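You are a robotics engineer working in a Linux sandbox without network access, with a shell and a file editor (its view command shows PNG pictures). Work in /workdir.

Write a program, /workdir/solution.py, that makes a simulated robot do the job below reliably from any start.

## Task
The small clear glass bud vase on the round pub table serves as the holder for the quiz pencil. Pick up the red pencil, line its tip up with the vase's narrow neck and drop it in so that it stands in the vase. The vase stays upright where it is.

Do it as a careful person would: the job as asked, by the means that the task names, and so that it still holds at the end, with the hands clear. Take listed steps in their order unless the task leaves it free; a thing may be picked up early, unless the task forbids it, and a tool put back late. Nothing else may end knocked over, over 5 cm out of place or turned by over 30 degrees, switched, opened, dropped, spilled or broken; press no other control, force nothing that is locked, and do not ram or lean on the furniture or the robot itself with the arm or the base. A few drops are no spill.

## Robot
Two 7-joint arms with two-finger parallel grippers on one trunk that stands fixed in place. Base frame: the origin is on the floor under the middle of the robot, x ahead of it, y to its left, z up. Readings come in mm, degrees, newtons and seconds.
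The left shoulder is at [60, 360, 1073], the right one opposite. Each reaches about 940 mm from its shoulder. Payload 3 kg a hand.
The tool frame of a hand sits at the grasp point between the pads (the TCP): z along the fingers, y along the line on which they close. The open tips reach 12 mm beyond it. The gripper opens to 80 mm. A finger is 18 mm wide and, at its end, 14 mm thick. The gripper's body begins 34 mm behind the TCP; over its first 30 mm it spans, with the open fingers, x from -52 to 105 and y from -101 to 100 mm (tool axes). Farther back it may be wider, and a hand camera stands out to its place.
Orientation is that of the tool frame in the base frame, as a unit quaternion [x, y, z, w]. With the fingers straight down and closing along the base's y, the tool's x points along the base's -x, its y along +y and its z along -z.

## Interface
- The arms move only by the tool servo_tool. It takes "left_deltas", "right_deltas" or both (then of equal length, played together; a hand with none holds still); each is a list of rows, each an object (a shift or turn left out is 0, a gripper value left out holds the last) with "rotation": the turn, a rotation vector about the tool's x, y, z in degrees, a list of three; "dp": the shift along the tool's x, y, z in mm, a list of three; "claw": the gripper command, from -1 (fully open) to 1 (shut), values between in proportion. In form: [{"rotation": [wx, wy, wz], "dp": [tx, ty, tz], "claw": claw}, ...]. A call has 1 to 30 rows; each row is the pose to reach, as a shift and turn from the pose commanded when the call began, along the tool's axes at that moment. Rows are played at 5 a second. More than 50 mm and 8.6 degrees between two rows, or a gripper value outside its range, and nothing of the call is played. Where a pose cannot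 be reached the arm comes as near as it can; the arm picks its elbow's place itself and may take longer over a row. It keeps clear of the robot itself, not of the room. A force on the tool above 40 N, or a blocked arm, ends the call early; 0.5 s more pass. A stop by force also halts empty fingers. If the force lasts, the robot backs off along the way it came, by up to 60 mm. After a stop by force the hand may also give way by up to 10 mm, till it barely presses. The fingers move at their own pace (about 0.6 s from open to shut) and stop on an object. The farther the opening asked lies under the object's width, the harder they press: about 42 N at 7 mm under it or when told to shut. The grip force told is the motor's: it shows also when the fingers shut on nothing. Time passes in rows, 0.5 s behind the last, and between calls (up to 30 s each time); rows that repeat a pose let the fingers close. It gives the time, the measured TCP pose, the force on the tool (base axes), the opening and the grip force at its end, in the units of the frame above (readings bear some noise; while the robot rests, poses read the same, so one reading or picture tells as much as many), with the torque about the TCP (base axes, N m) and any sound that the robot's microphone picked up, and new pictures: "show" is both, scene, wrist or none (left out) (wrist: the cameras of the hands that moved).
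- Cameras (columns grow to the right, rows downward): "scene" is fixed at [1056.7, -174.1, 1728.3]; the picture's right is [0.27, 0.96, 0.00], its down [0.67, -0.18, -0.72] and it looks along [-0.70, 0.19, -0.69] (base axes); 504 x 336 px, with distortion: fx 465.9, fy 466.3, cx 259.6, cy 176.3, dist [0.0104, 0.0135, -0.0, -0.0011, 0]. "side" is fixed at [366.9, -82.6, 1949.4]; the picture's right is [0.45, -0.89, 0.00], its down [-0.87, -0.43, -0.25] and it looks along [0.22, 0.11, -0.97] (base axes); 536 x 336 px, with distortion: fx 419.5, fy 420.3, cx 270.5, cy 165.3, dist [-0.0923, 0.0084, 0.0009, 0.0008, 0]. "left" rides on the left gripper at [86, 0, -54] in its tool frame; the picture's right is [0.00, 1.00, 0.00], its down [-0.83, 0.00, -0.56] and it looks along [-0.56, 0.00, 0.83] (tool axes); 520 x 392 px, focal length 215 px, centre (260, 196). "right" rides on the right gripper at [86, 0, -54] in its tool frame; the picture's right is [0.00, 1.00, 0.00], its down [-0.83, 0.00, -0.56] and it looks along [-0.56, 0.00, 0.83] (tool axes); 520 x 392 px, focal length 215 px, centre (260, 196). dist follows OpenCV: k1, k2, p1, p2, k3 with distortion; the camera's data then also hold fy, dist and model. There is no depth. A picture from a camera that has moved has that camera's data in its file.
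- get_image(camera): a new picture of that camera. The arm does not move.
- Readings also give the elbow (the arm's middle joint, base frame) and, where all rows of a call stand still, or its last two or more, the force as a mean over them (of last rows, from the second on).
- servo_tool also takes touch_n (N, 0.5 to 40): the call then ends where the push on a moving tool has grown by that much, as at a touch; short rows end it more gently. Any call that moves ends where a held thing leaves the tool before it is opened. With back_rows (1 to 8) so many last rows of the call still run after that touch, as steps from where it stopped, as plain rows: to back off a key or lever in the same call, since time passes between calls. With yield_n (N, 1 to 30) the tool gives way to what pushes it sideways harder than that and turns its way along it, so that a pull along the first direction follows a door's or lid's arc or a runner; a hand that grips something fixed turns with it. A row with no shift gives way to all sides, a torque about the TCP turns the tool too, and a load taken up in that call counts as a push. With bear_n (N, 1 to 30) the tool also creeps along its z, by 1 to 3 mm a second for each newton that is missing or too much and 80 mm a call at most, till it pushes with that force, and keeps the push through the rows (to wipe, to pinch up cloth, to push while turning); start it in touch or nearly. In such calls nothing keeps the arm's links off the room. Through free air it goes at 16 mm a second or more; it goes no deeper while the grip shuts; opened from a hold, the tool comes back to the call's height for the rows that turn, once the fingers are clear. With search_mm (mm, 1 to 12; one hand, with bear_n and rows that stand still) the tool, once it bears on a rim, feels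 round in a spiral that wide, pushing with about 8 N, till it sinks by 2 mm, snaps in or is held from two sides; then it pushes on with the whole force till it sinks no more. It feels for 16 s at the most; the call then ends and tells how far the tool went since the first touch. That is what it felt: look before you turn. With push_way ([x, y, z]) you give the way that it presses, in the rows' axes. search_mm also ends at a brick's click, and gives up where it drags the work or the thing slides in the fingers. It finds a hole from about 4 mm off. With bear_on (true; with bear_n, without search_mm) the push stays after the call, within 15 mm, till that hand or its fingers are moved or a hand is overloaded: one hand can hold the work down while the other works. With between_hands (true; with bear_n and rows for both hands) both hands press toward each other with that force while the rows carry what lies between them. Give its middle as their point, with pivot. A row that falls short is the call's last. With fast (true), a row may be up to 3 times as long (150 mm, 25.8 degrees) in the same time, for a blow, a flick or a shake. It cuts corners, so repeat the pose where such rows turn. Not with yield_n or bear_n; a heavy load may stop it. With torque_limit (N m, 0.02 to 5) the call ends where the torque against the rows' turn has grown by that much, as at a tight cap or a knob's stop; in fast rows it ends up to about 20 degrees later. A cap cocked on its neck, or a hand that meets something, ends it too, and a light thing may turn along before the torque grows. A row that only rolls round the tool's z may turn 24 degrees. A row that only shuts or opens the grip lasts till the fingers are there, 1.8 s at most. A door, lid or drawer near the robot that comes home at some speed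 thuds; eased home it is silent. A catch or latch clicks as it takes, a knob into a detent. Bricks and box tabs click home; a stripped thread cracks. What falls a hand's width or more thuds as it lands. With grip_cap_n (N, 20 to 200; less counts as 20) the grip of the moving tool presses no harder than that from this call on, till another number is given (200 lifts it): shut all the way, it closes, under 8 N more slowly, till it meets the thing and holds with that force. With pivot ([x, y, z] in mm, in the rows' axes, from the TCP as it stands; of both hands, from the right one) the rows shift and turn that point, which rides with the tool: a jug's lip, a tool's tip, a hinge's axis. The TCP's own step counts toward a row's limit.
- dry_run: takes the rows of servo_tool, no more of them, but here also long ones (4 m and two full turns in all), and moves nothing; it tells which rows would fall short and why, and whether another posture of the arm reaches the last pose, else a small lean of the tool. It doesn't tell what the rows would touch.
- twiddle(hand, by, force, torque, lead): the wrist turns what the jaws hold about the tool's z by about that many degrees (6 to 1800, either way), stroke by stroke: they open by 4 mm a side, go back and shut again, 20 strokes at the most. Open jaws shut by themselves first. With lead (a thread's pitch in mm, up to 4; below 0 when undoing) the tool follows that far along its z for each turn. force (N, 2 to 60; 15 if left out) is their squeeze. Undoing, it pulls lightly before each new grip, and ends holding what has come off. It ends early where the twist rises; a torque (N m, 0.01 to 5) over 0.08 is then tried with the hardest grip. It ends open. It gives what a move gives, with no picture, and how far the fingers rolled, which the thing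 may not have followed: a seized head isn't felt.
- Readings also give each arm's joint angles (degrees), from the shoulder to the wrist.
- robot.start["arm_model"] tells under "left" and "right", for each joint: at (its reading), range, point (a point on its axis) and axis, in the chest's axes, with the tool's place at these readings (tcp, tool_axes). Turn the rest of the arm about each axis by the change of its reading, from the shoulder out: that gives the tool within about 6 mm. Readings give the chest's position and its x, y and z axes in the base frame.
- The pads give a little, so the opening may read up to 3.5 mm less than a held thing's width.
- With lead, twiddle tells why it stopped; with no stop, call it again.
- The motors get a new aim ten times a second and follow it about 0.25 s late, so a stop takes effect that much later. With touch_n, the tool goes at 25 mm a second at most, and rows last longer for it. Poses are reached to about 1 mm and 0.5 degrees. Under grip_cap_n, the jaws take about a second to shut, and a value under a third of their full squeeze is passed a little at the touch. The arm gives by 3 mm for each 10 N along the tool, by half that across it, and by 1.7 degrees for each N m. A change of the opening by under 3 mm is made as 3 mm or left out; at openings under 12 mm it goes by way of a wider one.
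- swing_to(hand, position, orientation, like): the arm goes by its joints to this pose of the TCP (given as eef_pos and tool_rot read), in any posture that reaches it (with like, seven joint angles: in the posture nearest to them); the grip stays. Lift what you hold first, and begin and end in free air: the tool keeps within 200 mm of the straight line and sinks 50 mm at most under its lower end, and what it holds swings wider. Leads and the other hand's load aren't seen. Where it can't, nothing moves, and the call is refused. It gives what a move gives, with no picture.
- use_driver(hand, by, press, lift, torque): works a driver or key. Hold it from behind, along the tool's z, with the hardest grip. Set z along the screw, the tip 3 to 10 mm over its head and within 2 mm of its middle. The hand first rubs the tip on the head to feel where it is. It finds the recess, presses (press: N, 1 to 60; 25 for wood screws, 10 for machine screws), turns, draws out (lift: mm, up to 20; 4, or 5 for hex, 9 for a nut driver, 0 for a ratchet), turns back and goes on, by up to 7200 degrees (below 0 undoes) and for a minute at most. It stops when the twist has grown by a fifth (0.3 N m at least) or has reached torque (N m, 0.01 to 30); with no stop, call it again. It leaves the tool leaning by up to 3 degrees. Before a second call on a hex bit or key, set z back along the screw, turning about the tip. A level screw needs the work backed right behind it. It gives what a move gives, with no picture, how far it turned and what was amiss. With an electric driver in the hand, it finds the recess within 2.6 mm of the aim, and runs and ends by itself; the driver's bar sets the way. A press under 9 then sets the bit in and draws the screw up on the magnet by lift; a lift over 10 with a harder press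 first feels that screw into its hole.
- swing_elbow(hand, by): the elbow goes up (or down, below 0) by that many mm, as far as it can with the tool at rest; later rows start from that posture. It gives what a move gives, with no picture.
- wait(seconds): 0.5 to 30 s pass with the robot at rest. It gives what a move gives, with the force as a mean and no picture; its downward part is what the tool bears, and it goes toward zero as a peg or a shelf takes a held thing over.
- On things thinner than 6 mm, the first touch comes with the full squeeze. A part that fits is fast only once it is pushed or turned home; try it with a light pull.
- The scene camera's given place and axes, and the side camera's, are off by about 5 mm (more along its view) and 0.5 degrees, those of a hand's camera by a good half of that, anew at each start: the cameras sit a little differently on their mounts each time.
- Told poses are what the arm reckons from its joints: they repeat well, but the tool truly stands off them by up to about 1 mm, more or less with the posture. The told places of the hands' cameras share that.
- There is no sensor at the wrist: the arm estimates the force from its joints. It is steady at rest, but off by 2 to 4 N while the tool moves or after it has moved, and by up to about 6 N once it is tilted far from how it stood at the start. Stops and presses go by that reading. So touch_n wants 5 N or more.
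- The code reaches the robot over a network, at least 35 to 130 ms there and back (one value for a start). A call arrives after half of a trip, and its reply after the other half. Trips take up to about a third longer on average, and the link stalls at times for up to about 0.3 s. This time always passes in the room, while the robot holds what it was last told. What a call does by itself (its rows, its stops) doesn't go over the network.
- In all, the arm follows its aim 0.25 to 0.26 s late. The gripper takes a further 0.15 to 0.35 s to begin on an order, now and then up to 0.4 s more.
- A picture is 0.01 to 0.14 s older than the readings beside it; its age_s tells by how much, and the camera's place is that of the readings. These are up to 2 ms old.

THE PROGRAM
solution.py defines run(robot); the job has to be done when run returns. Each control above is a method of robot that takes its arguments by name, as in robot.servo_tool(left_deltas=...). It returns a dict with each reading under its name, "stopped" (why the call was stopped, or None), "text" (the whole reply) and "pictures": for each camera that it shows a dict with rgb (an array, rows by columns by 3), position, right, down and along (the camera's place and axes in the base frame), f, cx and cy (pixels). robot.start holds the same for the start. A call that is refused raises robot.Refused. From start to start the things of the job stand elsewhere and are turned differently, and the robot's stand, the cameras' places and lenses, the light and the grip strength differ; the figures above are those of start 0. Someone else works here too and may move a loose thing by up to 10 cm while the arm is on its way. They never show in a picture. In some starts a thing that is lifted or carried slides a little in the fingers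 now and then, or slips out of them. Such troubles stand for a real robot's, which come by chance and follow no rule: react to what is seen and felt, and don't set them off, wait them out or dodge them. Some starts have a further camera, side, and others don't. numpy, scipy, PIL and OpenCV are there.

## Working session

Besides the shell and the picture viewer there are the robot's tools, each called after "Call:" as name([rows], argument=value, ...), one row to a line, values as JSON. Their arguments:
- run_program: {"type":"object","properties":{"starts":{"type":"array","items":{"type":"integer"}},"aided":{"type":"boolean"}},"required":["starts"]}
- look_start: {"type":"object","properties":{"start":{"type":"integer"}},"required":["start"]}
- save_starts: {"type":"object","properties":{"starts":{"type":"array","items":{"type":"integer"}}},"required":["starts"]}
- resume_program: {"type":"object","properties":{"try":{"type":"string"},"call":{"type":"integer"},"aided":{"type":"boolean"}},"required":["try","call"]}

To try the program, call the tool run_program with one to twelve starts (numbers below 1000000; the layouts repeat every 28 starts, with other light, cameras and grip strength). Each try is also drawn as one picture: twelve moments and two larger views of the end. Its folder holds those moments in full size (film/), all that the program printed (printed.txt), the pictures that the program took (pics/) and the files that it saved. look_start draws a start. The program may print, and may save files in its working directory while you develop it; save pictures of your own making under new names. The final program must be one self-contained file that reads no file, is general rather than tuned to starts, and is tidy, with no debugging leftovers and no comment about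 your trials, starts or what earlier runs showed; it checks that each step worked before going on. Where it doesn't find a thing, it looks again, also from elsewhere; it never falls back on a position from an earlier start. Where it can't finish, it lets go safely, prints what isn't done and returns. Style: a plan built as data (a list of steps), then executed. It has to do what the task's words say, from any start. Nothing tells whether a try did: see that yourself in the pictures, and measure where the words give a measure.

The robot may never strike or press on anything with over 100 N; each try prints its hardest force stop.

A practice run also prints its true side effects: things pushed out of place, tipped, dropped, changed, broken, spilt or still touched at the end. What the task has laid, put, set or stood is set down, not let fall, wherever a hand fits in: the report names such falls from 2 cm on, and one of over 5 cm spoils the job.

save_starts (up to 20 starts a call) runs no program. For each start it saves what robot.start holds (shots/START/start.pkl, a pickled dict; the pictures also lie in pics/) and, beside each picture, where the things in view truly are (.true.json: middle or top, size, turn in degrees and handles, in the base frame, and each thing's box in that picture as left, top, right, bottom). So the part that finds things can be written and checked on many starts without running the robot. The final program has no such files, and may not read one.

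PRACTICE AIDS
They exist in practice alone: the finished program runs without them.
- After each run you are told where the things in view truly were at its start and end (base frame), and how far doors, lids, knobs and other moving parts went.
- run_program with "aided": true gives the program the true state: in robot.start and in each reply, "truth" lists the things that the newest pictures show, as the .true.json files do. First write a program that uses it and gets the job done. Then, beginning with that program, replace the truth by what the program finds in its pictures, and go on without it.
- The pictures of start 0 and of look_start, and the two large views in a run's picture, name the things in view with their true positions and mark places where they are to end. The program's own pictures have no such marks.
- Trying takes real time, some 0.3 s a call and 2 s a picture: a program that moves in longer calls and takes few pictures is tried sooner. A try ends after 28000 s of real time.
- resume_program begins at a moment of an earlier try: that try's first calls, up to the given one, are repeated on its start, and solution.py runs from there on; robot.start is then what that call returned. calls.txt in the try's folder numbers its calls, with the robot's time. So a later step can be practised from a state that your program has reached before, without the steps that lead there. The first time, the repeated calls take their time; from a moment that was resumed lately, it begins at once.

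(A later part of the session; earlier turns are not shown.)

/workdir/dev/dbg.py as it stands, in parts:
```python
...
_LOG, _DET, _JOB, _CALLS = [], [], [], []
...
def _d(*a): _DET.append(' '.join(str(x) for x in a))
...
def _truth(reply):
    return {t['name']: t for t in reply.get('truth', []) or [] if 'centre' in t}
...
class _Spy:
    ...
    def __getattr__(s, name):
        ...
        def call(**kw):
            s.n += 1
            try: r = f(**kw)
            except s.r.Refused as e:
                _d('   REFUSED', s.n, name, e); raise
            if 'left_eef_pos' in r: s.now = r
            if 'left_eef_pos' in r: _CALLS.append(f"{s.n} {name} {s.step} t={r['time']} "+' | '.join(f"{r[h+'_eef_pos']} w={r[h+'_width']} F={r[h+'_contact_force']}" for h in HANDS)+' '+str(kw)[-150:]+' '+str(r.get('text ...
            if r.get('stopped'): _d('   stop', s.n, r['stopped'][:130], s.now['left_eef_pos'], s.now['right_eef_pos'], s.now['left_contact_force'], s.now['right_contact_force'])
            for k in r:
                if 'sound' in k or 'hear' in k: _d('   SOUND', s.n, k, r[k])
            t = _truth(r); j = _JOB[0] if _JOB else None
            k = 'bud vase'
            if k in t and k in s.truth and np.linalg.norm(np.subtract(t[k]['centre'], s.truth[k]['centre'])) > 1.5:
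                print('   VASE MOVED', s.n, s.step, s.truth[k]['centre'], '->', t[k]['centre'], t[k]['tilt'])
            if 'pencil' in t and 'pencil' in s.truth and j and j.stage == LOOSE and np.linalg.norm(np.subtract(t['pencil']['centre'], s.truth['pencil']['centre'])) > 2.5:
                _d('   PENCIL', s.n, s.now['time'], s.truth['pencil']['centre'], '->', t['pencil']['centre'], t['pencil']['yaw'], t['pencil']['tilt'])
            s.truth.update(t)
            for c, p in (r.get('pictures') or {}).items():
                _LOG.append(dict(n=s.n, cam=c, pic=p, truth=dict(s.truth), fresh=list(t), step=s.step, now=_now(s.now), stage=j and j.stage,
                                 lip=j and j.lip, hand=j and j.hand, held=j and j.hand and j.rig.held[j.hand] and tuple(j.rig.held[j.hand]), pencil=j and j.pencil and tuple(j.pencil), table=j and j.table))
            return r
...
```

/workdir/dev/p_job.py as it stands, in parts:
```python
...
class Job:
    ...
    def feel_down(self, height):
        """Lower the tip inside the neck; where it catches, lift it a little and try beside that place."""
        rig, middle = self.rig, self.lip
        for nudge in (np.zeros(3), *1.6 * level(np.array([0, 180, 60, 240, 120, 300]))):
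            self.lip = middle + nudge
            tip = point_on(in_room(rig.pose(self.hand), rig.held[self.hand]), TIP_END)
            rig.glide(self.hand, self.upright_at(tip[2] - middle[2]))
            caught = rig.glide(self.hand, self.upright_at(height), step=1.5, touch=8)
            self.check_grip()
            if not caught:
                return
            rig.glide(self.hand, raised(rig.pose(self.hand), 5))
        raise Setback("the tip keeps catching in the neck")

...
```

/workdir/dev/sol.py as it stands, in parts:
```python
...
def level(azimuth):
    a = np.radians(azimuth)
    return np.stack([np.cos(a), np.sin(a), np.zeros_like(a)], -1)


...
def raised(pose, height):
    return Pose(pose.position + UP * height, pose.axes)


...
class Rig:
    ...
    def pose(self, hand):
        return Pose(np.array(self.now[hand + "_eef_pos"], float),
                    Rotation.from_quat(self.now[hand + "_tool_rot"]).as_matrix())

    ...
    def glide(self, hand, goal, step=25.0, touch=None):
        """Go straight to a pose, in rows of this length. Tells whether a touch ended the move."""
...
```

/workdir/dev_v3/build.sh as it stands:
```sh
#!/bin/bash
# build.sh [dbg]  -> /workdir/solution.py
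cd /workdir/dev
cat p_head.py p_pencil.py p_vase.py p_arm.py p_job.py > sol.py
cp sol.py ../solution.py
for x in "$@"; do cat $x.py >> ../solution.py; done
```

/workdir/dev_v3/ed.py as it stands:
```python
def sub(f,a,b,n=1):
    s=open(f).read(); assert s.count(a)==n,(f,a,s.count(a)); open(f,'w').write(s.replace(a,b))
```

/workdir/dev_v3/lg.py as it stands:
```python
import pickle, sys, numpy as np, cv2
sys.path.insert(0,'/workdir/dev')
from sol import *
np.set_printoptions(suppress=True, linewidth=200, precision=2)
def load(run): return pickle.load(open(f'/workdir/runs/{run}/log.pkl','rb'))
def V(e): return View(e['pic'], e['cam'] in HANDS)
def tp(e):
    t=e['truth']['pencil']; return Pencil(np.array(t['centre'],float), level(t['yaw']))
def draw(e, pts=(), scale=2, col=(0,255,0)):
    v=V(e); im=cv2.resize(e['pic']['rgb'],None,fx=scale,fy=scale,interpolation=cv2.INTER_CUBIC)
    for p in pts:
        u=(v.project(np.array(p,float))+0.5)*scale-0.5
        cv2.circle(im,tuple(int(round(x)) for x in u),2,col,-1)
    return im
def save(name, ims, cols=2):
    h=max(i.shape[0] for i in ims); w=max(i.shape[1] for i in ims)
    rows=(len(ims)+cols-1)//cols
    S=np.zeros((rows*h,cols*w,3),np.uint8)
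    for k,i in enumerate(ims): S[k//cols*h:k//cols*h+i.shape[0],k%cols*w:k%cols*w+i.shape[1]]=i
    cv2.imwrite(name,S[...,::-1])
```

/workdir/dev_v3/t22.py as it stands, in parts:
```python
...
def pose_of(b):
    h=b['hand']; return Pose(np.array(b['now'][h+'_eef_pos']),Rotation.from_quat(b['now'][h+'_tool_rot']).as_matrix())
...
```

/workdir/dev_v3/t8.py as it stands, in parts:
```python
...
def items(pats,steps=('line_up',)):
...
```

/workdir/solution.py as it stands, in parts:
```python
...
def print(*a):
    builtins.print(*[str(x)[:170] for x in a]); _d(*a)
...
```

```bash
cd /workdir && python dev/t13.py 019 | cut -c1-250; grep -v "lip match" runs/019_start258/detail.txt | tail -32 | cut -c1-270; awk '$1>=84 && $1<=122' runs/019_start258/moves.txt | cut -c1-190
```

```text
019_start103 n 3 lip 0.15 true[ 0. -1.] err[-0.1 0.4 1.9] held[-61.5 -10.1 9. ] [-0.1 -0.4]
019_start234 n 5 lip 0.12 STOP:the held thing left the [1383.2, 1359.1] thud |the right hand did not reach true[-1. 0.] err[ 0.6 -0.2 -0.2] held[-69.9 2.2 9.9] [-0. 2.]
019_start243 n 3 lip 0.18 true[ 1. -1.] err[-1. 1.2 0.6] held[-65.1 -4.4 11.3] [-0. 0.2]
019_start246 n 8 lip 0.10 STOP:the held thing left the [1383.5, 1195.8] |the right hand did not reach MOVED5 STOP:the held thing left the [1383.4, 1169.7] |the right hand did not reach MOVED4 true[-2. 0.] err[ 1.4 0.6 -0.3] held[57.9 -0.4 10. ] [-0.1
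019_start253 n 8 lip 0.12 STOP:the held thing left the [1288.8, 1251.2] |the pencil is not in the fin STOP:the held thing left the [1300.3, 1238.6] |the right hand did not reach STOP:the held thing left the [1296.0, 1149.4] |the right hand did not re
019_start256 n 3 lip 0.22 true[ 0. -1.] err[0.4 1. 0.5] held[-62.1 -0.7 11.4] [0. 1.3] catch[1335.9, 1312.4]
019_start258 n 5 lip 0.13 STOP:the held thing left the [1109.5, 1289.0] |the pencil is not in the fin true[-2. 1.] err[ 2. -1.7 -2.1] held[-62.3 -1.1 11.8] [-0. 0.4] catch[1349.6, 1336.5] catch[1349.6, 1337.5] catch[1349.7, 1336.9] catch[1349.6, 1336
019_start262 n 5 lip 0.14 STOP:the held thing left the [1229.3, 1289.4] thud |the left hand did not reach MOVED3 true[1. 2.] err[-0.8 -1.2 1.6] held[61.5 -6.9 8.7] [0. 0.2]
019_start268 n 3 lip 0.14 true[-1. -1.] err[1.1 0.8 1.1] held[59.3 -1.6 13.5] [-0.2 1.1]
019_start271 n 3 lip 0.12 true[-1. 1.] err[ 0.1 -1.1 1. ] held[-62.4 3.5 10.5] [ 0.1 -0.3]
019_start274 n 3 lip 0.12 |the pencil is not seen where MOVED57 true[0. 0.] err[ 0.2 -0. -2.2] held[58.1 3. 9.9] [0.1 0.1]
019_start277 n 4 lip 0.18 true[0. 0.] err[-0.4 -0.6 0.4] held[59.7 2.7 10.6] [-0. -0.2]
   stop 58 stopped in row 7 (right hand): the force on the tool changed by as much as was asked; the commanded pose now lies on the row's lin [410.4, 359.9, 1383.3] [583.9, 71.3, 1078.7] [-1.1, 0.1, 0.7] [0.1, 0.8, -0.1]
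   PENCIL 60 92.4 [623.0, 122.0, 1070.0] -> [625.0, 120.0, 1070.0] 51.0 37
[ 63 t=97 cpu 1] pick_up right held table 1065.9 lip [ 862.4 -110.1 1214.3] pencil [ 622.8  119.1 1069.7] Grip(at=-62, camera_side=-1, lean=0, skew=0)
   REFUSED 64 swing_to it found no way there; nothing moved
   REFUSED 66 swing_to it found no way there; nothing moved
[ 68 t=108 cpu 1] carry right held table 1065.9 lip [ 862.4 -110.1 1214.3] pencil [ 622.8  119.1 1069.7] Grip(at=-62, camera_side=-1, lean=0, skew=0)
   measure 74 [7.  0.5] held [-62.8  -0.1  11.4] [0.1 0.6]  true p-v [  3.   1. 139.] tilt 90 est [ -0.9  -1.  142.5] seen [  6.   -1.7 137.5]
      cross [0.1 0.3 0. ]
   measure 82 [2.3 0.6] held [-62.2  -1.   11.4] [-0.   0.2]  true p-v [ -3.   3. 114.] tilt 89 est [ -0.4   0.7 111.4] seen [ -1.    1.3 111.4]
      cross [-0.  -0.2  0. ]
   measure 89 [1.8 0.3] held [-61.9  -1.2  11.6] [-0.1  0.4]  true p-v [ -2.   1. 115.] tilt 90 est [ -0.2  -0.7 112.4] seen [ -1.6   0.6 113.9]
      cross [0. 0. 0.]
[ 91 t=129 cpu 1] line_up right held table 1065.9 lip [ 857.4 -107.5 1218.1] pencil [ 622.8  119.1 1069.7] Grip(at=-62, camera_side=-1, lean=0, skew=0)
   measure 99 [0.7 0.3] held [-62.3  -1.1  11.8] [-0.   0.4]  true p-v [-2.  1. 76.] tilt 90 est [ 0.  -0.7 73.9] seen [-0.1 -0.2 73.9]
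[ 99 t=138 cpu 0] enter_neck right held table 1065.9 lip [ 857.4 -107.5 1218.1] pencil [ 622.8  119.1 1069.7] Grip(at=-62, camera_side=-1, lean=0, skew=0)
   stop 101 stopped in row 17 (right hand): the force on the tool changed by as much as was asked; the commanded pose now lies on the row's li [755.1, -0.6, 1349.6] [850.3, -116.5, 1336.5] [-1.5, 0.2, 3.6] [-0.8, -1.5, 4.8]
   VASE MOVED 102 lower [858.0, -112.0, 1141.0] -> [855.0, -108.0, 1145.0] 4
   VASE MOVED 103 lower [855.0, -108.0, 1145.0] -> [857.0, -111.0, 1145.0] 2
   stop 104 stopped in row 8 (right hand): the force on the tool changed by as much as was asked; the commanded pose now lies on the row's lin [755.1, -0.5, 1349.6] [852.0, -115.5, 1337.5] [-1.6, 0.2, 3.4] [-1.9, 0.9, 4.1]
   VASE MOVED 104 lower [857.0, -111.0, 1145.0] -> [854.0, -106.0, 1143.0] 3
   stop 107 stopped in row 9 (right hand): the force on the tool changed by as much as was asked; the commanded pose now lies on the row's lin [755.1, -0.7, 1349.7] [849.1, -116.2, 1336.9] [-1.2, -0.3, 3.5] [-0.1, 0.6, 2.9]
   VASE MOVED 108 lower [853.0, -105.0, 1142.0] -> [857.0, -111.0, 1145.0] 4
   VASE MOVED 109 lower [857.0, -111.0, 1145.0] -> [860.0, -106.0, 1141.0] 0
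   stop 110 stopped in row 9 (right hand): the force on the tool changed by as much as was asked; the commanded pose now lies on the row's lin [755.2, -0.6, 1349.6] [851.7, -115.2, 1336.0] [-1.3, 0.1, 3.1] [-0.3, -0.5, 2.9]
   stop 113 stopped in row 9 (right hand): the force on the tool changed by as much as was asked; the commanded pose now lies on the row's lin [755.1, -0.6, 1349.6] [849.6, -117.4, 1336.0] [-1.7, -0.1, 3.2] [0.2, 0.1, 3.1]
   VASE MOVED 114 lower [860.0, -107.0, 1142.0] -> [859.0, -108.0, 1141.0] 0
   stop 116 stopped in row 9 (right hand): the force on the tool changed by as much as was asked; the commanded pose now lies on the row's lin [755.1, -0.6, 1349.6] [849.0, -115.6, 1335.9] [-1.8, -0.4, 3.5] [0.1, -0.9, 3.5]
[122 t=182 cpu 0] lower right held table 1065.9 lip [ 858.2 -108.9 1218.1] pencil [ 622.8  119.1 1069.7] Grip(at=-62, camera_side=-1, lean=0, skew=0)
[124 t=189 cpu 0] let_go right released table 1065.9 lip [ 858.2 -108.9 1218.1] pencil [ 622.8  119.1 1069.7] Grip(at=-62, camera_side=-1, lean=0, skew=0)
[131 t=198 cpu 1] check_result right standing table 1065.9 lip [ 858.2 -108.9 1218.1] pencil [ 622.8  119.1 1069.7] Grip(at=-62, camera_side=-1, lean=0, skew=0)
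[133 t=202 cpu 0] clear_hands right standing table 1065.9 lip [ 858.2 -108.9 1218.1] pencil [ 622.8  119.1 1069.7] Grip(at=-62, camera_side=-1, lean=0, skew=0)
Done: the pencil stands in the vase.
84 servo_tool line_up t=124.0 [754.9, -1.0, 1349.7] w=80.0 F=[-2.2, -0.2, 2.0] | [850.3, -116.3, 1393.5] w=6.6 F=[-0.5, 0.0, 3.0] 'dp': [0.520631431604999, 0.9204833026313584, -0.69807980424
85 wait line_up t=125.1 [754.8, -1.0, 1349.7] w=80.0 F=[-2.2, -0.3, 2.0] | [850.2, -116.3, 1393.4] w=6.6 F=[-0.6, -0.1, 3.1] {'seconds': 0.6} 
87 swing_to line_up t=126.9 [823.9, 106.4, 1354.8] w=80.0 F=[-3.3, 0.4, 1.2] | [850.3, -116.3, 1393.5] w=6.6 F=[-0.7, 0.1, 2.9] 68018959455, 72.66046226118421, 93.73535027168927], 'orientati
88 wait line_up t=128.1 [824.1, 106.6, 1354.4] w=80.0 F=[-3.6, 0.4, 1.3] | [850.2, -116.4, 1393.5] w=6.6 F=[-0.5, 0.3, 3.1] {'seconds': 0.6} 
91 servo_tool line_up t=129.4 [824.1, 106.7, 1354.5] w=80.0 F=[-3.7, 0.3, 1.3] | [851.3, -116.4, 1391.7] w=6.6 F=[-1.3, -0.1, 2.9]  {'dp': [-0.9801645120411697, 0.4940888732828725, 0.3901821
92 servo_tool enter_neck t=131.2 [824.1, 106.7, 1354.4] w=80.0 F=[-3.6, 0.3, 1.3] | [850.4, -116.4, 1375.2] w=6.6 F=[-0.7, 0.6, 3.0] 1323624, -0.3589565669460039, -0.3296580600999126], 'rota
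93 servo_tool enter_neck t=133.2 [824.1, 106.8, 1354.4] w=80.0 F=[-3.6, 0.4, 1.3] | [850.8, -116.9, 1354.3] w=6.6 F=[-0.5, -0.1, 2.6] 76586156202386, 0.4329246571540615, 0.4888038290149927],
94 swing_to enter_neck t=133.9 [824.1, 106.7, 1354.5] w=80.0 F=[-3.6, 0.3, 1.3] | [850.7, -116.7, 1354.5] w=6.6 F=[-0.4, 0.0, 2.5] 68018959455, 72.66046226118421, 93.73535027168927], 'orient
95 wait enter_neck t=135.1 [824.1, 106.7, 1354.5] w=80.0 F=[-3.6, 0.4, 1.2] | [850.8, -116.7, 1354.5] w=6.6 F=[-0.4, -0.1, 2.7] {'seconds': 0.6} 
97 swing_to enter_neck t=136.9 [755.0, -0.9, 1349.3] w=80.0 F=[-0.8, 0.5, 4.0] | [850.7, -116.8, 1354.3] w=6.6 F=[-1.0, -0.7, 2.8] 0939996, 56.42723463297368, 50.47750490154156], 'orientatio
98 wait enter_neck t=138.1 [755.1, -0.7, 1349.6] w=80.0 F=[-1.3, 0.3, 3.8] | [850.7, -116.8, 1354.5] w=6.6 F=[-0.9, -0.9, 2.9] {'seconds': 0.6} 
100 servo_tool lower t=139.2 [755.0, -0.7, 1349.7] w=80.0 F=[-1.5, 0.3, 3.8] | [851.1, -116.0, 1354.5] w=6.6 F=[-0.3, -0.7, 3.3] {'dp': [-0.0301718328784353, -0.1939927976815209, 0.360316422
101 servo_tool lower t=143.1 [755.1, -0.6, 1349.6] w=80.0 F=[-1.5, 0.2, 3.6] | [850.3, -116.5, 1336.5] w=6.6 F=[-0.8, -1.5, 4.8] 323575, 0.01221940495493419, -0.5092598820094126], 'rotation'
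102 servo_tool lower t=144.1 [755.2, -0.6, 1349.6] w=80.0 F=[-1.6, 0.2, 3.6] | [850.7, -116.5, 1341.1] w=6.6 F=[-1.1, -0.5, 0.6] 49221948238848], 'rotation': [0.0, 0.0, 0.0]}, {'dp': [4.9999
103 servo_tool lower t=145.0 [755.2, -0.6, 1349.6] w=80.0 F=[-1.6, 0.1, 3.4] | [852.2, -116.3, 1340.9] w=6.6 F=[-0.8, -0.6, 1.0] p': [0.05252548668155407, 1.2354715111808605, 1.1656032042829
104 servo_tool lower t=147.1 [755.1, -0.5, 1349.6] w=80.0 F=[-1.6, 0.2, 3.4] | [852.0, -115.5, 1337.5] w=6.6 F=[-1.9, 0.9, 4.1] 01091471981, 0.2398545488473883, 0.3975616771893279], 'rotatio
105 servo_tool lower t=148.1 [755.1, -0.6, 1349.6] w=80.0 F=[-1.7, 0.2, 3.4] | [852.1, -115.8, 1341.8] w=6.6 F=[-1.8, 0.6, 2.0] 960154798482972], 'rotation': [0.0, 0.0, 0.0]}, {'dp': [4.9996
106 servo_tool lower t=149.1 [755.2, -0.6, 1349.6] w=80.0 F=[-1.6, 0.2, 3.3] | [850.0, -116.9, 1341.6] w=6.6 F=[-1.2, 1.1, 2.2] p': [-0.031494369294844886, -1.839710550103168, -2.34475052908
107 servo_tool lower t=151.4 [755.1, -0.7, 1349.7] w=80.0 F=[-1.2, -0.3, 3.5] | [849.1, -116.2, 1336.9] w=6.7 F=[-0.1, 0.6, 2.9] 165386738943, -0.7317806491546133, 0.1855647811110111], 'rota
108 servo_tool lower t=152.4 [755.2, -0.6, 1349.6] w=80.0 F=[-1.2, -0.4, 3.5] | [849.5, -116.7, 1341.0] w=6.6 F=[-0.6, -0.1, 0.5] 48981571289865], 'rotation': [0.0, 0.0, 0.0]}, {'dp': [4.999
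109 servo_tool lower t=153.6 [755.2, -0.7, 1349.6] w=80.0 F=[-1.3, -0.7, 3.2] | [851.6, -114.9, 1341.7] w=6.6 F=[-0.3, -0.3, 2.7] dp': [0.020982968636199074, 0.5343963620479294, 2.6347580314
110 servo_tool lower t=155.8 [755.2, -0.6, 1349.6] w=80.0 F=[-1.3, 0.1, 3.1] | [851.7, -115.2, 1336.0] w=6.6 F=[-0.3, -0.5, 2.9] 277340203, 0.2048440907923255, 0.07958775265464813], 'rotatio
111 servo_tool lower t=156.8 [755.1, -0.6, 1349.6] w=80.0 F=[-1.4, 0.1, 3.2] | [851.4, -115.2, 1341.3] w=6.6 F=[-0.4, -0.1, 2.5] 63941076879564], 'rotation': [0.0, 0.0, 0.0]}, {'dp': [4.9998
112 servo_tool lower t=157.7 [755.2, -0.5, 1349.6] w=80.0 F=[-1.4, 0.0, 3.1] | [850.5, -117.2, 1341.6] w=6.6 F=[0.1, 0.8, 3.0] ': [0.00302461503397164, 0.6040484569493936, -2.886948754310741
113 servo_tool lower t=160.0 [755.1, -0.6, 1349.6] w=80.0 F=[-1.7, -0.1, 3.2] | [849.6, -117.4, 1336.0] w=6.6 F=[0.2, 0.1, 3.1] 67149599243, -0.04679219552518624, -0.7034382527545113], 'rota
114 servo_tool lower t=161.0 [755.1, -0.7, 1349.7] w=80.0 F=[-1.8, -0.2, 3.2] | [849.7, -117.7, 1341.3] w=6.6 F=[0.7, -0.6, 3.6] 96045201127648], 'rotation': [0.0, 0.0, 0.0]}, {'dp': [4.9996
115 servo_tool lower t=161.9 [755.1, -0.7, 1349.6] w=80.0 F=[-1.8, -0.1, 3.2] | [850.4, -115.2, 1341.9] w=6.6 F=[1.0, -0.5, 3.4] 'dp': [-0.005332409403655037, -1.4861192107530417, 2.23819404
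116 servo_tool lower t=164.2 [755.1, -0.6, 1349.6] w=80.0 F=[-1.8, -0.4, 3.5] | [849.0, -115.6, 1335.9] w=6.6 F=[0.1, -0.9, 3.5] 6747504, -0.407425313499797, 0.00956268998840707], 'rotation'
117 servo_tool lower t=165.2 [755.0, -0.7, 1349.7] w=80.0 F=[-2.1, -0.3, 3.5] | [849.8, -115.3, 1340.4] w=6.6 F=[-0.6, -0.4, 2.9] 9311222704255], 'rotation': [0.0, 0.0, 0.0]}, {'dp': [4.9999
118 servo_tool lower t=166.1 [755.1, -0.6, 1349.6] w=80.0 F=[-2.0, -0.2, 3.5] | [851.2, -117.2, 1341.2] w=6.6 F=[-1.5, -0.4, 2.9] : [0.026812066416195404, 2.98229543563635, -0.74348574699449
119 servo_tool lower t=170.7 [755.1, -0.6, 1349.6] w=80.0 F=[-2.2, -0.2, 3.5] | [851.9, -118.1, 1311.7] w=6.6 F=[-1.3, 0.9, 2.6] 7201823, 0.7773619508616629, -0.045005498006380325], 'rotatio
120 servo_tool lower t=171.7 [755.1, -0.6, 1349.6] w=80.0 F=[-2.1, -0.2, 3.5] | [851.9, -117.8, 1311.1] w=6.6 F=[-1.3, 0.9, 2.5] : [-0.05350891617415778, -0.4228983509349445, 0.0387455230873
121 servo_tool lower t=178.2 [755.1, -0.6, 1349.6] w=80.0 F=[-2.1, -0.2, 3.4] | [851.9, -117.6, 1267.2] w=6.6 F=[-1.5, 0.8, 3.1] 759689138, -0.18848676604063505, 0.3464587547201775], 'rotati
122 servo_tool lower t=182.0 [755.1, -0.6, 1349.6] w=80.0 F=[-2.2, -0.2, 3.4] | [851.7, -117.9, 1234.2] w=6.6 F=[-0.4, 0.6, 1.6] 211955, -0.03618989479868355, -0.22131038662379018], 'rotatio
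```

```bash
cd /workdir/dev && cat > exp_base.py <<'EOF'
import numpy as np
from scipy.spatial.transform import Rotation
np.set_printoptions(suppress=True, linewidth=200)
class X:
    def __init__(s, robot, hand):
        s.r, s.h, s.now, s.T = robot, hand, robot.start, {}
        s.take(robot.start); s.take(robot.wait(seconds=0.5)); robot.get_image(camera='scene'); s.take(robot.wait(seconds=0.5))
        s.R0 = s.R(); s.off = s.pen() - s.pos(); s.v0 = s.vase()
    def take(s, r):
        if s.h + '_eef_pos' in r: s.now = r
        s.T.update({t['name']: t for t in r.get('truth') or [] if 'centre' in t})
    def pos(s): return np.array(s.now[s.h + '_eef_pos'])
    def R(s): return Rotation.from_quat(s.now[s.h + '_tool_rot']).as_matrix()
    def F(s): return np.array(s.now[s.h + '_contact_force'])
    def pen(s): return np.array(s.T['pencil']['centre'])
    def vase(s): return np.array(s.T['bud vase']['centre'])
    def tilt(s): return s.T['bud vase']['tilt']
    def tip(s): return s.pos()[2] + s.off[2] - 86 - 1066
    def path(s, pts, Rs=None, **kw):
        p, R = s.pos(), s.R()
        Rs = Rs if Rs is not None else [s.R0] * len(pts)
        s.take(s.r.servo_tool(**{s.h + '_deltas': [dict(dp=((q - p) @ R).tolist(), rotation=Rotation.from_matrix(R.T @ Q).as_rotvec(degrees=True).tolist()) for q, Q in zip(pts, Rs)]}, **kw))
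        return s.now['stopped']
    def at(s, dx, dy, z, v=None):
        v = s.v0 if v is None else v
        return np.array([v[0] + dx, v[1] + dy, 1066 + z + 86]) - s.off
    def go(s, q, step=3, **kw):
        p = s.pos(); n = int(np.clip(np.ceil(np.linalg.norm(q - p) / step), 2, 30))
        return s.path([p + (q - p) * k / n for k in range(1, n + 1)], **kw)
EOF
cat > exp1.py <<'EOF'
def run(robot):
    x = X(robot, 'right'); print('start', x.pen(), x.vase(), x.tip())
    out=[]
    for r in (0, 1.5, 2.5, 3.5):
        for a in (0, 90, 180, 270) if r else (0,):
            dx, dy = r * np.cos(np.radians(a)), r * np.sin(np.radians(a))
            x.v0 = x.vase(); x.go(x.at(dx, dy, 140)); x.go(x.at(dx, dy, 134)); f0 = x.F(); log = []
            for z in np.arange(132, 113, -1.0):
                x.go(x.at(dx, dy, z)); f = x.F() - f0; log.append('%.0f' % f[2])
                if f[2] > 3: break
            s = f'r{r} a{a} p-v {(x.pen()-x.v0)[:2]} z {x.tip():.1f} truez {x.pen()[2]-1152} F {" ".join(log)} vase {x.vase()-x.v0} t{x.tilt()}'
            x.go(x.at(dx, dy, x.tip() + 5)); s += f' up5 {x.vase()-x.v0} t{x.tilt()}'
            x.go(x.at(dx, dy, 142)); s += f' out {x.vase()-x.v0} t{x.tilt()}'
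            print(s)
            if x.tilt() > 10: return
EOF
cat exp_base.py exp1.py > ../solution.py
```

```text
(no output)
```

Call:
resume_program(try="019_start258", call=99, aided=true)

```text
start 258: the program ran to its end; ended at 407 s after 256 calls; force stops 0; side effects: pencil is still touched; picture: runs/020_start258/film.png
truly, at the start (base frame, mm): pencil middle [823.0, 42.0, 1070.0], turned 121.0 degrees; bud vase top [858.0, -112.0, 1078.0], turned -64.0 degrees
truly, at the end (base frame, mm): pencil middle [847.0, -106.0, 1294.0], turned -148.0 degrees; bud vase top [847.0, -108.0, 1078.0], turned -66.0 degrees; bud vase middle [847.0, -108.0, 1141.0], turned -66.0 degrees; marker middle [830.0, -301.0, 1074.0], turned -135.0 degrees
start [ 856. -111. 1247.] [ 857. -112. 1142.] 95.0
r0 a0 p-v [-1.  2.] z 120.8 truez 121.0 F 0 1 0 0 0 0 1 1 0 1 1 1 3 6 vase [-3.  6.  0.] t2 up5 [-2.  5.  1.] t4 out [-5.  8.  0.] t0
r1.5 a0 p-v [1. 1.] z 120.2 truez 121.0 F 0 0 0 -0 -0 0 -1 -1 -0 -2 -2 -2 -1 2 5 vase [0. 0. 0.] t0 up5 [0. 0. 0.] t0 out [ 2.  1. -1.] t0
r1.5 a90 p-v [0. 3.] z 120.5 truez 121.0 F -0 -0 0 0 1 1 1 1 1 1 2 1 4 vase [0. 1. 1.] t1 up5 [1. 4. 0.] t0 out [1. 4. 0.] t0
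r1.5 a180 p-v [-1.  1.] z 114.1 truez 115.0 F -1 -1 -1 -1 -1 -0 -1 -1 -1 -2 -2 -2 -2 -1 -2 -2 -2 -2 -2 vase [0. 0. 1.] t0 up5 [0. 0. 0.] t0 out [0. 0. 0.] t0
r1.5 a270 p-v [ 1. -1.] z 120.1 truez 121.0 F -0 0 -0 -0 0 -0 0 -0 -0 0 0 -0 1 4 vase [0. 0. 0.] t0 up5 [0. 0. 0.] t0 out [0. 0. 0.] t0
r2.5 a0 p-v [2. 1.] z 120.3 truez 121.0 F 0 0 0 -0 -1 -1 -0 0 0 1 1 1 3 3 vase [1. 0. 1.] t1 up5 [3. 1. 0.] t0 out [3. 1. 0.] t0
r2.5 a90 p-v [0. 3.] z 120.2 truez 121.0 F 1 0 0 0 1 -0 -0 -0 1 0 1 1 2 5 vase [0. 1. 1.] t0 up5 [2. 3. 0.] t0 out [2. 3. 0.] t0
r2.5 a180 p-v [-3.  1.] z 114.9 truez 115.0 F -0 -0 -0 -0 0 0 -1 -0 -0 -0 -0 -0 -0 -0 0 0 1 0 0 vase [-1.  1.  1.] t0 up5 [-1.  1.  1.] t0 out [-7.  0.  1.] t0
r2.5 a270 p-v [ 0. -2.] z 113.9 truez 114.0 F -0 -0 -0 -0 -0 -0 -0 -0 0 -0 -0 -1 -0 -1 -1 -1 -1 -1 -1 vase [ 0.  0. -1.] t0 up5 [ 0.  0. -1.] t0 out [-3. -8. -1.] t0
r3.5 a0 p-v [3. 0.] z 113.9 truez 114.0 F 0 1 0 1 0 1 1 0 1 1 1 1 1 1 1 1 0 1 1 vase [1. 0. 1.] t1 up5 [1. 0. 1.] t1 out [0. 0. 0.] t0
r3.5 a90 p-v [0. 3.] z 120.8 truez 121.0 F -0 -0 1 1 1 1 1 1 1 1 1 1 3 vase [0. 1. 1.] t0 up5 [0. 0. 1.] t0 out [0. 0. 1.] t0
r3.5 a180 p-v [-4.  0.] z 121.0 truez 121.0 F 0 0 0 0 0 -0 0 0 0 0 -0 0 3 5 vase [-1.  0.  0.] t1 up5 [-1.  0.  0.] t1 out [-2.  0. -1.] t0
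r3.5 a270 p-v [-1. -3.] z 120.6 truez 121.0 F 0 0 0 0 0 0 -0 -1 -1 -1 -1 -1 1 5 vase [ 0. -1.  0.] t0 up5 [-1. -5.  0.] t0 out [-1. -5.  0.] t0
```

```bash
cd /workdir && sed -n '78,92p' runs/019_start258/calls.txt | cut -c1-150; cd dev; cat > exp2.py <<'EOF'
def run(robot):
    x = X(robot, 'right'); print('start', x.pen(), x.vase(), x.tip())
    rng = np.random.default_rng(1)
    def st(): return f'[z{x.tip():.0f} F{x.F()[2]-f0[2]:.0f} v{(x.vase()-x.v0).astype(int)} t{x.tilt()}]'.replace('  ', ' ').replace('[ ', '[')
    k = 0
    for trial in range(40):
        a, r = rng.uniform(0, 360), rng.uniform(1.8, 3)
        dx, dy = r * np.cos(np.radians(a)), r * np.sin(np.radians(a))
        x.v0 = x.vase(); x.go(x.at(dx, dy, 141)); x.go(x.at(dx, dy, 134)); f0 = x.F()
        mode = ('push15', 'circle', 'push25', 'twist')[k % 4]
        caught = x.go(x.at(dx, dy, 112), step=1.5, touch_n=8)
        s = f'r{r:.1f} a{a:.0f} ' + st()
        if caught:
            k += 1; s += ' ' + mode
            if mode.startswith('push'):
                x.go(x.at(dx, dy, 110), step=1, touch_n=float(mode[4:])); s += st()
            if mode == 'circle':
                z = x.tip() - 0.5
                for b in (90, 180, 270, 0):
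                    x.go(x.at(dx + 2 * np.cos(np.radians(b)), dy + 2 * np.sin(np.radians(b)), z)); s += st()
                x.go(x.at(dx, dy, 112), step=1.5, touch_n=8); s += st()
            if mode == 'twist':
                z = x.tip() - 0.5; q = x.at(dx, dy, z); c = q + x.off
                for seq in ((3, 6, 9, 12), (6, 0, -6, -12), (-6, 0)):
                    Q = [Rotation.from_rotvec([0, 0, b], degrees=True).as_matrix() for b in seq]
                    x.path([c - M @ x.off for M in Q], [M @ x.R0 for M in Q]); s += st()
                x.go(x.at(dx, dy, 112), step=1.5, touch_n=8); s += st()
            print(s)
        else: print(s)
        x.go(x.at(0, 0, x.tip() + 0.5)); x.go(x.at(0, 0, 142))
        if x.tilt() > 10 or k >= 12: return
EOF
cat exp_base.py exp2.py > ../solution.py
```

```text
78 121.2 s swing_to
79 122.4 s wait
80 122.6 s get_image
81 122.9 s get_image
82 124.0 s servo_tool
83 125.1 s wait
84 125.2 s get_image
85 126.9 s swing_to
86 128.1 s wait
87 128.1 s get_image
88 128.4 s get_image
89 129.4 s servo_tool
90 131.2 s servo_tool
91 133.2 s servo_tool
92 133.9 s swing_to
```

Call:
resume_program(try="019_start258", call=91, aided=true)

```text
start 258: the program ran to its end; ended at 363 s after 136 calls; force stops 0; side effects: pencil is still touched; picture: runs/021_start258/film.png
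truly, at the start (base frame, mm): pencil middle [823.0, 42.0, 1070.0], turned 121.0 degrees; bud vase top [858.0, -112.0, 1078.0], turned -64.0 degrees
truly, at the end (base frame, mm): pencil middle [868.0, -111.0, 1292.0], turned 40.0 degrees; bud vase top [866.0, -112.0, 1079.0], turned -64.0 degrees; bud vase middle [868.0, -111.0, 1142.0], turned -64.0 degrees; marker middle [830.0, -301.0, 1074.0], turned -135.0 degrees
start [ 856. -110. 1290.] [ 858. -112. 1141.] 138.0
r2.9 a184 [z112 F0 v[0 0 0] t0]
r2.9 a52 [z120 F-0 v[0 0 1] t0] push15[z110 F-0 v[0 0 1] t0]
r2.3 a112 [z112 F-0 v[0 0 0] t0]
r2.3 a298 [z120 F0 v[0 0 0] t0] circle[z120 F2 v[0 -1 1] t0][z120 F2 v[-1 -1 1] t1][z120 F3 v[0 -1 1] t0][z120 F5 v[0 -1 1] t0][z120 F3 v[1 -1 1] t1]
r1.8 a198 [z120 F2 v[0 0 0] t0] push25[z120 F16 v[0 0 0] t0]
r2.4 a271 [z120 F1 v[0 0 1] t1] twist[z119 F-1 v[-1 -1 1] t1][z120 F-0 v[0 -1 1] t1][z119 F0 v[0 0 1] t0][z112 F0 v[0 -1 1] t1]
r2.7 a119 [z112 F-1 v[0 0 0] t0]
r2.3 a109 [z112 F0 v[0 0 0] t0]
r2.3 a48 [z112 F-1 v[0 0 0] t0]
r2.1 a73 [z112 F0 v[0 0 0] t0]
r2.1 a270 [z122 F1 v[0 -1 1] t1] push15[z122 F2 v[0 0 1] t0]
r3.0 a175 [z112 F0 v[0 0 0] t0]
r2.7 a346 [z122 F-0 v[0 0 1] t0] circle[z122 F2 v[0 1 1] t1][z122 F2 v[0 -1 1] t1][z122 F4 v[0 -1 1] t1][z122 F5 v[1 -1 1] t1][z122 F4 v[0 0 1] t0]
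r2.1 a195 [z121 F2 v[0 0 0] t0] push25[z121 F19 v[0 0 0] t0]
r3.0 a58 [z112 F1 v[0 0 0] t0]
r1.9 a186 [z121 F0 v[0 0 0] t0] twist[z121 F-1 v[0 0 0] t0][z120 F-1 v[0 0 0] t0][z121 F-0 v[0 0 0] t0][z112 F-1 v[0 0 0] t0]
r2.7 a224 [z121 F1 v[0 0 -1] t0] push15[z121 F-0 v[0 0 0] t0]
r2.9 a221 [z121 F1 v[0 0 0] t0] circle[z120 F0 v[0 0 -1] t0][z121 F-0 v[-1 0 0] t1][z121 F-0 v[-1 -1 0] t1][z120 F-0 v[0 -1 0] t1][z112 F0 v[0 0 0] t0]
r2.4 a14 [z123 F1 v[0 0 1] t0] push25[z122 F19 v[0 0 0] t0]
r1.9 a165 [z122 F1 v[0 1 1] t1] twist[z122 F-0 v[0 3 1] t2][z122 F0 v[1 1 1] t1][z122 F0 v[1 2 1] t2][z122 F1 v[1 2 1] t1]
```

```bash
cd /workdir/dev; cat > exp3.py <<'EOF'
def run(robot):
    x = X(robot, 'right')
    rng = np.random.default_rng(2)
    k = 0; res = {}
    MODES = [(5, 1.6), (1, 2.0), (2, 2.0), (1, 3.0)]
    for trial in range(120):
        a, r = rng.uniform(0, 360), rng.uniform(2, 3.2)
        dx, dy = r * np.cos(np.radians(a)), r * np.sin(np.radians(a))
        if np.linalg.norm(x.vase()[:2] - (858, -112)) > 40: break
        x.v0 = x.vase(); x.go(x.at(dx, dy, 141)); x.go(x.at(dx, dy, 134))
        lift, nud = mode = MODES[k % len(MODES)]
        caught = x.go(x.at(dx, dy, 112), step=1.5, touch_n=8)
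        if caught:
            k += 1; worst = 0; n = 0
            for b in (0, 180, 90, 270, 45, 225, 135, 315):
                n += 1; x.go(x.pos() + (0, 0, lift)); worst = max(worst, x.tilt())
                ex, ey = dx + nud * np.cos(np.radians(b)), dy + nud * np.sin(np.radians(b))
                x.go(x.at(ex, ey, x.tip())); worst = max(worst, x.tilt())
                caught = x.go(x.at(ex, ey, 112), step=1.5, touch_n=8); worst = max(worst, x.tilt())
                if not caught: break
            res.setdefault(mode, []).append(f"a{a:.0f}:n{n}{'X' if caught else ''},t{worst},d{np.linalg.norm((x.vase()-x.v0)[:2]):.0f}")
        x.go(x.at(0, 0, x.tip() + 0.5, x.vase())); x.go(x.at(0, 0, 142, x.vase()))
        if x.tilt() > 10 or k >= 32: break
    print(trial, k)
    for m, v in res.items(): print(m, *v)
EOF
cat exp_base.py exp3.py > ../solution.py
```

```text
(no output)
```

Call:
resume_program(try="019_start258", call=91, aided=true)

```text
start 258: the program ran to its end; ended at 474 s after 223 calls; force stops 0; side effects: pencil is still touched; picture: runs/022_start258/film.png
truly, at the start (base frame, mm): pencil middle [823.0, 42.0, 1070.0], turned 121.0 degrees; bud vase top [858.0, -112.0, 1078.0], turned -64.0 degrees
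truly, at the end (base frame, mm): pencil middle [845.0, -156.0, 1295.0], turned -122.0 degrees; bud vase top [846.0, -154.0, 1079.0], turned -64.0 degrees; bud vase middle [846.0, -154.0, 1142.0], turned -64.0 degrees; marker middle [830.0, -301.0, 1074.0], turned -135.0 degrees
20 15
(5, 1.6) a293:n7,t5,d4 a202:n3,t0,d1 a321:n1,t1,d1 a232:n1,t4,d3
(1, 2.0) a216:n3,t1,d0 a156:n1,t0,d0 a115:n1,t0,d2 a186:n1,t0,d0
(2, 2.0) a68:n2,t0,d0 a152:n1,t0,d0 a170:n2,t1,d5 a310:n7,t1,d5
(1, 3.0) a99:n1,t0,d0 a348:n2,t2,d0 a39:n7,t2,d2
```

```bash
cd /workdir/dev; python - <<'EOF'
from ed import sub
sub('p_job.py','''        """Lower the tip inside the neck; where it catches, lift it a little and try beside that place."""
        rig, middle = self.rig, self.lip
        for nudge in (np.zeros(3), *1.6 * level(np.array([0, 180, 60, 240, 120, 300]))):
''','''        """Lower the tip inside the neck; where it catches, ease off and try beside that place."""
        rig, middle = self.rig, self.lip
        around = level(np.array([0, 180, 90, 270, 45, 225, 135, 315]))
        for nudge in (np.zeros(3), *1.8 * around, *3.2 * around):
''')
sub('p_job.py','''            rig.glide(self.hand, raised(rig.pose(self.hand), 5))
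''','''            rig.glide(self.hand, raised(rig.pose(self.hand), 1))  # any higher, a caught tip may lift the vase
''')
sub('dbg.py',"""            if 'left_eef_pos' in r: _CALLS""","""            _t, _j = _truth(r), _JOB and _JOB[0]
            if 'left_eef_pos' in r and 'pencil' in _t and _j and _j.hand and r[_j.hand + '_width'] < 12:
                _R = Rotation.from_quat(r[_j.hand + '_tool_rot']).as_matrix()
                _d('      inhand', s.n, s.step, r['time'], ((np.array(_t['pencil']['centre']) - r[_j.hand + '_eef_pos']) @ _R).round(1), r[_j.hand + '_width'], r[_j.hand + '_finger_force'], r[_j.hand + '_eef_pos'][2], _t['pencil']['tilt'], _t['pencil']['foot_top_z'])
            if 'left_eef_pos' in r: _CALLS""")
EOF
./build.sh dbg; cat > t28.py <<'EOF'
from lg import *
import glob,os,re
from t22 import pose_of
for d in sorted(d for p in sys.argv[1:] for d in glob.glob(f'/workdir/runs/{p}*')):
    L=[e for e in load(os.path.basename(d)) if e['step'] in('line_up','enter_neck') and 'pencil' in e['fresh']]
    txt=open(d+'/detail.txt').read(); g=re.findall(r'pick_up.*lean=(-?\d+)',txt)
    if not L: continue
    P=np.array([(np.array(e['truth']['pencil']['centre'])-pose_of(e).position)@pose_of(e).axes for e in L]); h=L[-1]['held'][1]
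    z=P[:,2]-h[2]*abs(P[:,0]/h[0])
    print(os.path.basename(d),'lean',g,'slips',txt.count('stop ')and len(re.findall(r' stop .*held thing',txt)),'depth at grip',z[[0,-1]].round(1),'tilt',np.degrees(h[2]).round(1))
EOF
python t28.py 018 019
```

```text
018_start225 lean ['0', '-12', '-12', '-12'] slips 2 depth at grip [10.5  9.8] tilt -11.9
018_start228 lean ['0', '0'] slips 0 depth at grip [8.8 9.1] tilt -0.5
018_start230 lean ['0'] slips 0 depth at grip [8.4 9.3] tilt -0.2
018_start231 lean ['0', '0'] slips 0 depth at grip [9.9 9. ] tilt 1.0
018_start233 lean ['0', '0'] slips 0 depth at grip [8.5 8.5] tilt -0.5
018_start234 lean ['12', '12', '0'] slips 2 depth at grip [7.3 9.7] tilt 7.3
018_start239 lean ['0', '0'] slips 1 depth at grip [9.  9.3] tilt 1.2
018_start240 lean ['0', '0'] slips 0 depth at grip [7.  7.5] tilt 0.6
018_start243 lean ['0', '0'] slips 0 depth at grip [8.6 8.8] tilt -0.3
018_start245 lean ['0'] slips 0 depth at grip [8.5 8.5] tilt 0.6
018_start246 lean ['0'] slips 0 depth at grip [9.  9.7] tilt 1.8
018_start249 lean ['0', '0'] slips 0 depth at grip [8.  7.6] tilt 1.2
019_start103 lean ['0'] slips 0 depth at grip [8.8 8.4] tilt -0.3
019_start234 lean ['12', '0'] slips 1 depth at grip [9.2 8.6] tilt 2.3
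019_start243 lean ['0'] slips 0 depth at grip [8.5 9. ] tilt 0.3
019_start246 lean ['0', '0', '0'] slips 2 depth at grip [8.9 9.1] tilt 0.0
019_start253 lean ['0', '0', '0', '0'] slips 3 depth at grip [8.7 8.2] tilt 2.3
019_start256 lean ['0'] slips 0 depth at grip [9.5 9.9] tilt 0.9
019_start258 lean ['0'] slips 1 depth at grip [8.2 8. ] tilt 0.4
019_start262 lean ['0'] slips 1 depth at grip [8.4 8. ] tilt 0.4
019_start268 lean ['0'] slips 0 depth at grip [9.1 8.4] tilt 1.1
019_start271 lean ['0'] slips 0 depth at grip [9.4 8.6] tilt 0.1
019_start274 lean ['0', '0'] slips 0 depth at grip [7.9 8. ] tilt 0.4
019_start277 lean ['0'] slips 0 depth at grip [8.1 8.3] tilt 0.3
```

Call:
run_program(starts=[286,290,296,299,302,305,284,281,285,293,298,303], aided=true)

```text
start 286: the program ran to its end; ended at 209 s after 125 calls; force stops 0; side effects: none; picture: runs/023_start286/film.png
truly, at the start (base frame, mm): pencil middle [823.0, 43.0, 1070.0], turned 121.0 degrees; bud vase top [858.0, -112.0, 1078.0], turned -64.0 degrees
truly, at the end (base frame, mm): pencil middle [859.0, -112.0, 1164.0], turned -171.0 degrees; bud vase top [858.0, -112.0, 1078.0], turned -64.0 degrees
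Could not lay the pencil where its eraser end can be taken: the pencil is not seen where it lay
Done: the pencil stands in the vase.

start 290: the program ran to its end; ended at 192 s after 110 calls; force stops 0; side effects: none; picture: runs/023_start290/film.png
truly, at the start (base frame, mm): pencil middle [747.0, 103.0, 1070.0], turned -92.0 degrees; bud vase top [856.0, -35.0, 1078.0], turned 102.0 degrees; marker middle [827.0, -304.0, 1075.0], turned -135.0 degrees; bud vase middle [856.0, -35.0, 1141.0], turned 102.0 degrees
truly, at the end (base frame, mm): pencil middle [857.0, -35.0, 1164.0], turned -137.0 degrees; bud vase top [856.0, -35.0, 1078.0], turned 102.0 degrees
Done: the pencil stands in the vase.

start 296: the program ran to its end; ended at 118 s after 72 calls; force stops 0; side effects: none; picture: runs/023_start296/film.png
truly, at the start (base frame, mm): pencil middle [615.0, 167.0, 1070.0], turned 98.0 degrees; bud vase top [861.0, 105.0, 1078.0], turned 20.0 degrees
truly, at the end (base frame, mm): pencil middle [861.0, 106.0, 1164.0], turned -21.0 degrees; bud vase top [861.0, 105.0, 1078.0], turned 20.0 degrees
Done: the pencil stands in the vase.

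start 299: the program ran to its end; ended at 159 s after 97 calls; force stops 0; side effects: none; picture: runs/023_start299/film.png
truly, at the start (base frame, mm): pencil middle [594.0, -10.0, 1070.0], turned -67.0 degrees; bud vase top [798.0, -81.0, 1078.0], turned 5.0 degrees; bud vase middle [798.0, -81.0, 1141.0], turned 5.0 degrees
truly, at the end (base frame, mm): pencil middle [799.0, -82.0, 1164.0], turned -143.0 degrees; bud vase top [798.0, -81.0, 1078.0], turned 6.0 degrees
Done: the pencil stands in the vase.

start 302: the program ran to its end; ended at 122 s after 75 calls; force stops 0; side effects: none; picture: runs/023_start302/film.png
truly, at the start (base frame, mm): pencil middle [513.0, -125.0, 1070.0], turned -35.0 degrees; bud vase top [848.0, -177.0, 1078.0], turned 167.0 degrees; marker middle [792.0, -340.0, 1075.0], turned -135.0 degrees; bud vase middle [848.0, -177.0, 1141.0], turned 167.0 degrees
truly, at the end (base frame, mm): pencil middle [847.0, -178.0, 1164.0], turned 162.0 degrees; bud vase top [848.0, -177.0, 1078.0], turned 167.0 degrees
Done: the pencil stands in the vase.

start 305: the program ran to its end; ended at 119 s after 71 calls; force stops 0; side effects: none; picture: runs/023_start305/film.png
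truly, at the start (base frame, mm): pencil middle [612.0, 178.0, 1070.0], turned 109.0 degrees; bud vase top [816.0, -88.0, 1078.0], turned -78.0 degrees; marker middle [721.0, -269.0, 1075.0], turned -135.0 degrees
truly, at the end (base frame, mm): pencil middle [817.0, -88.0, 1165.0], turned -172.0 degrees
Done: the pencil stands in the vase.

start 284: the program ran to its end; ended at 137 s after 83 calls; force stops 0; side effects: none; picture: runs/023_start284/film.png
truly, at the start (base frame, mm): pencil middle [644.0, -47.0, 1070.0], turned -101.0 degrees; bud vase top [816.0, -6.0, 1078.0], turned 71.0 degrees; marker middle [827.0, -304.0, 1075.0], turned -135.0 degrees
truly, at the end (base frame, mm): pencil middle [816.0, -6.0, 1164.0], turned 65.0 degrees; bud vase top [816.0, -6.0, 1078.0], turned 71.0 degrees
Done: the pencil stands in the vase.

start 281: the program ran to its end; ended at 154 s after 98 calls; force stops 0; side effects: none; picture: runs/023_start281/film.png
truly, at the start (base frame, mm): pencil middle [584.0, -49.0, 1070.0], turned 162.0 degrees; bud vase top [782.0, 76.0, 1078.0], turned -97.0 degrees; marker middle [792.0, -198.0, 1075.0], turned -135.0 degrees
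truly, at the end (base frame, mm): pencil middle [783.0, 76.0, 1164.0], turned 56.0 degrees; bud vase top [782.0, 76.0, 1078.0], turned -96.0 degrees
Could not pick up the pencil: the pencil is not seen where it lay
Done: the pencil stands in the vase.

start 285: the program ran to its end; ended at 155 s after 92 calls; force stops 0; side effects: none; picture: runs/023_start285/film.png
truly, at the start (base frame, mm): pencil middle [662.0, 185.0, 1070.0], turned 123.0 degrees; bud vase top [635.0, 83.0, 1078.0], turned 69.0 degrees; bud vase middle [635.0, 83.0, 1141.0], turned 69.0 degrees
truly, at the end (base frame, mm): pencil middle [634.0, 84.0, 1165.0], turned -33.0 degrees; bud vase top [635.0, 83.0, 1078.0], turned 69.0 degrees
Done: the pencil stands in the vase.

start 293: the program ran to its end; ended at 159 s after 96 calls; force stops 0; side effects: none; picture: runs/023_start293/film.png
truly, at the start (base frame, mm): pencil middle [663.0, 35.0, 1070.0], turned 51.0 degrees; bud vase top [676.0, -95.0, 1078.0], turned 84.0 degrees; bud vase middle [676.0, -95.0, 1141.0], turned 84.0 degrees
truly, at the end (base frame, mm): pencil middle [677.0, -95.0, 1164.0], turned 71.0 degrees; bud vase top [676.0, -95.0, 1078.0], turned 84.0 degrees
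Done: the pencil stands in the vase.

start 298: the program ran to its end; ended at 211 s after 129 calls; force stops 0; side effects: none; picture: runs/023_start298/film.png
truly, at the start (base frame, mm): pencil middle [738.0, -33.0, 1070.0], turned 129.0 degrees; bud vase top [673.0, -110.0, 1078.0], turned -69.0 degrees; bud vase middle [673.0, -110.0, 1141.0], turned -69.0 degrees; marker middle [827.0, -233.0, 1075.0], turned -135.0 degrees
truly, at the end (base frame, mm): pencil middle [673.0, -110.0, 1164.0], turned -83.0 degrees; bud vase top [673.0, -110.0, 1078.0], turned -69.0 degrees
Could not pick up the pencil: the pencil is not in the fingers
Done: the pencil stands in the vase.

start 303: the program ran to its end; ended at 188 s after 133 calls; force stops 0; side effects: none; picture: runs/023_start303/film.png
truly, at the start (base frame, mm): pencil middle [671.0, 135.0, 1070.0], turned 30.0 degrees; bud vase top [572.0, 28.0, 1078.0], turned 129.0 degrees; bud vase middle [572.0, 28.0, 1141.0], turned 129.0 degrees
truly, at the end (base frame, mm): pencil middle [573.0, 27.0, 1164.0], turned -60.0 degrees; bud vase top [572.0, 28.0, 1078.0], turned 129.0 degrees
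Could not pick up the pencil: the pencil is not seen where it lay
Could not pick up the pencil: the left hand did not reach its goal (stopped in row 8 (left hand): the held thing left the tool; the commanded pose is now the measured one
Done: the pencil stands in the vase.
```

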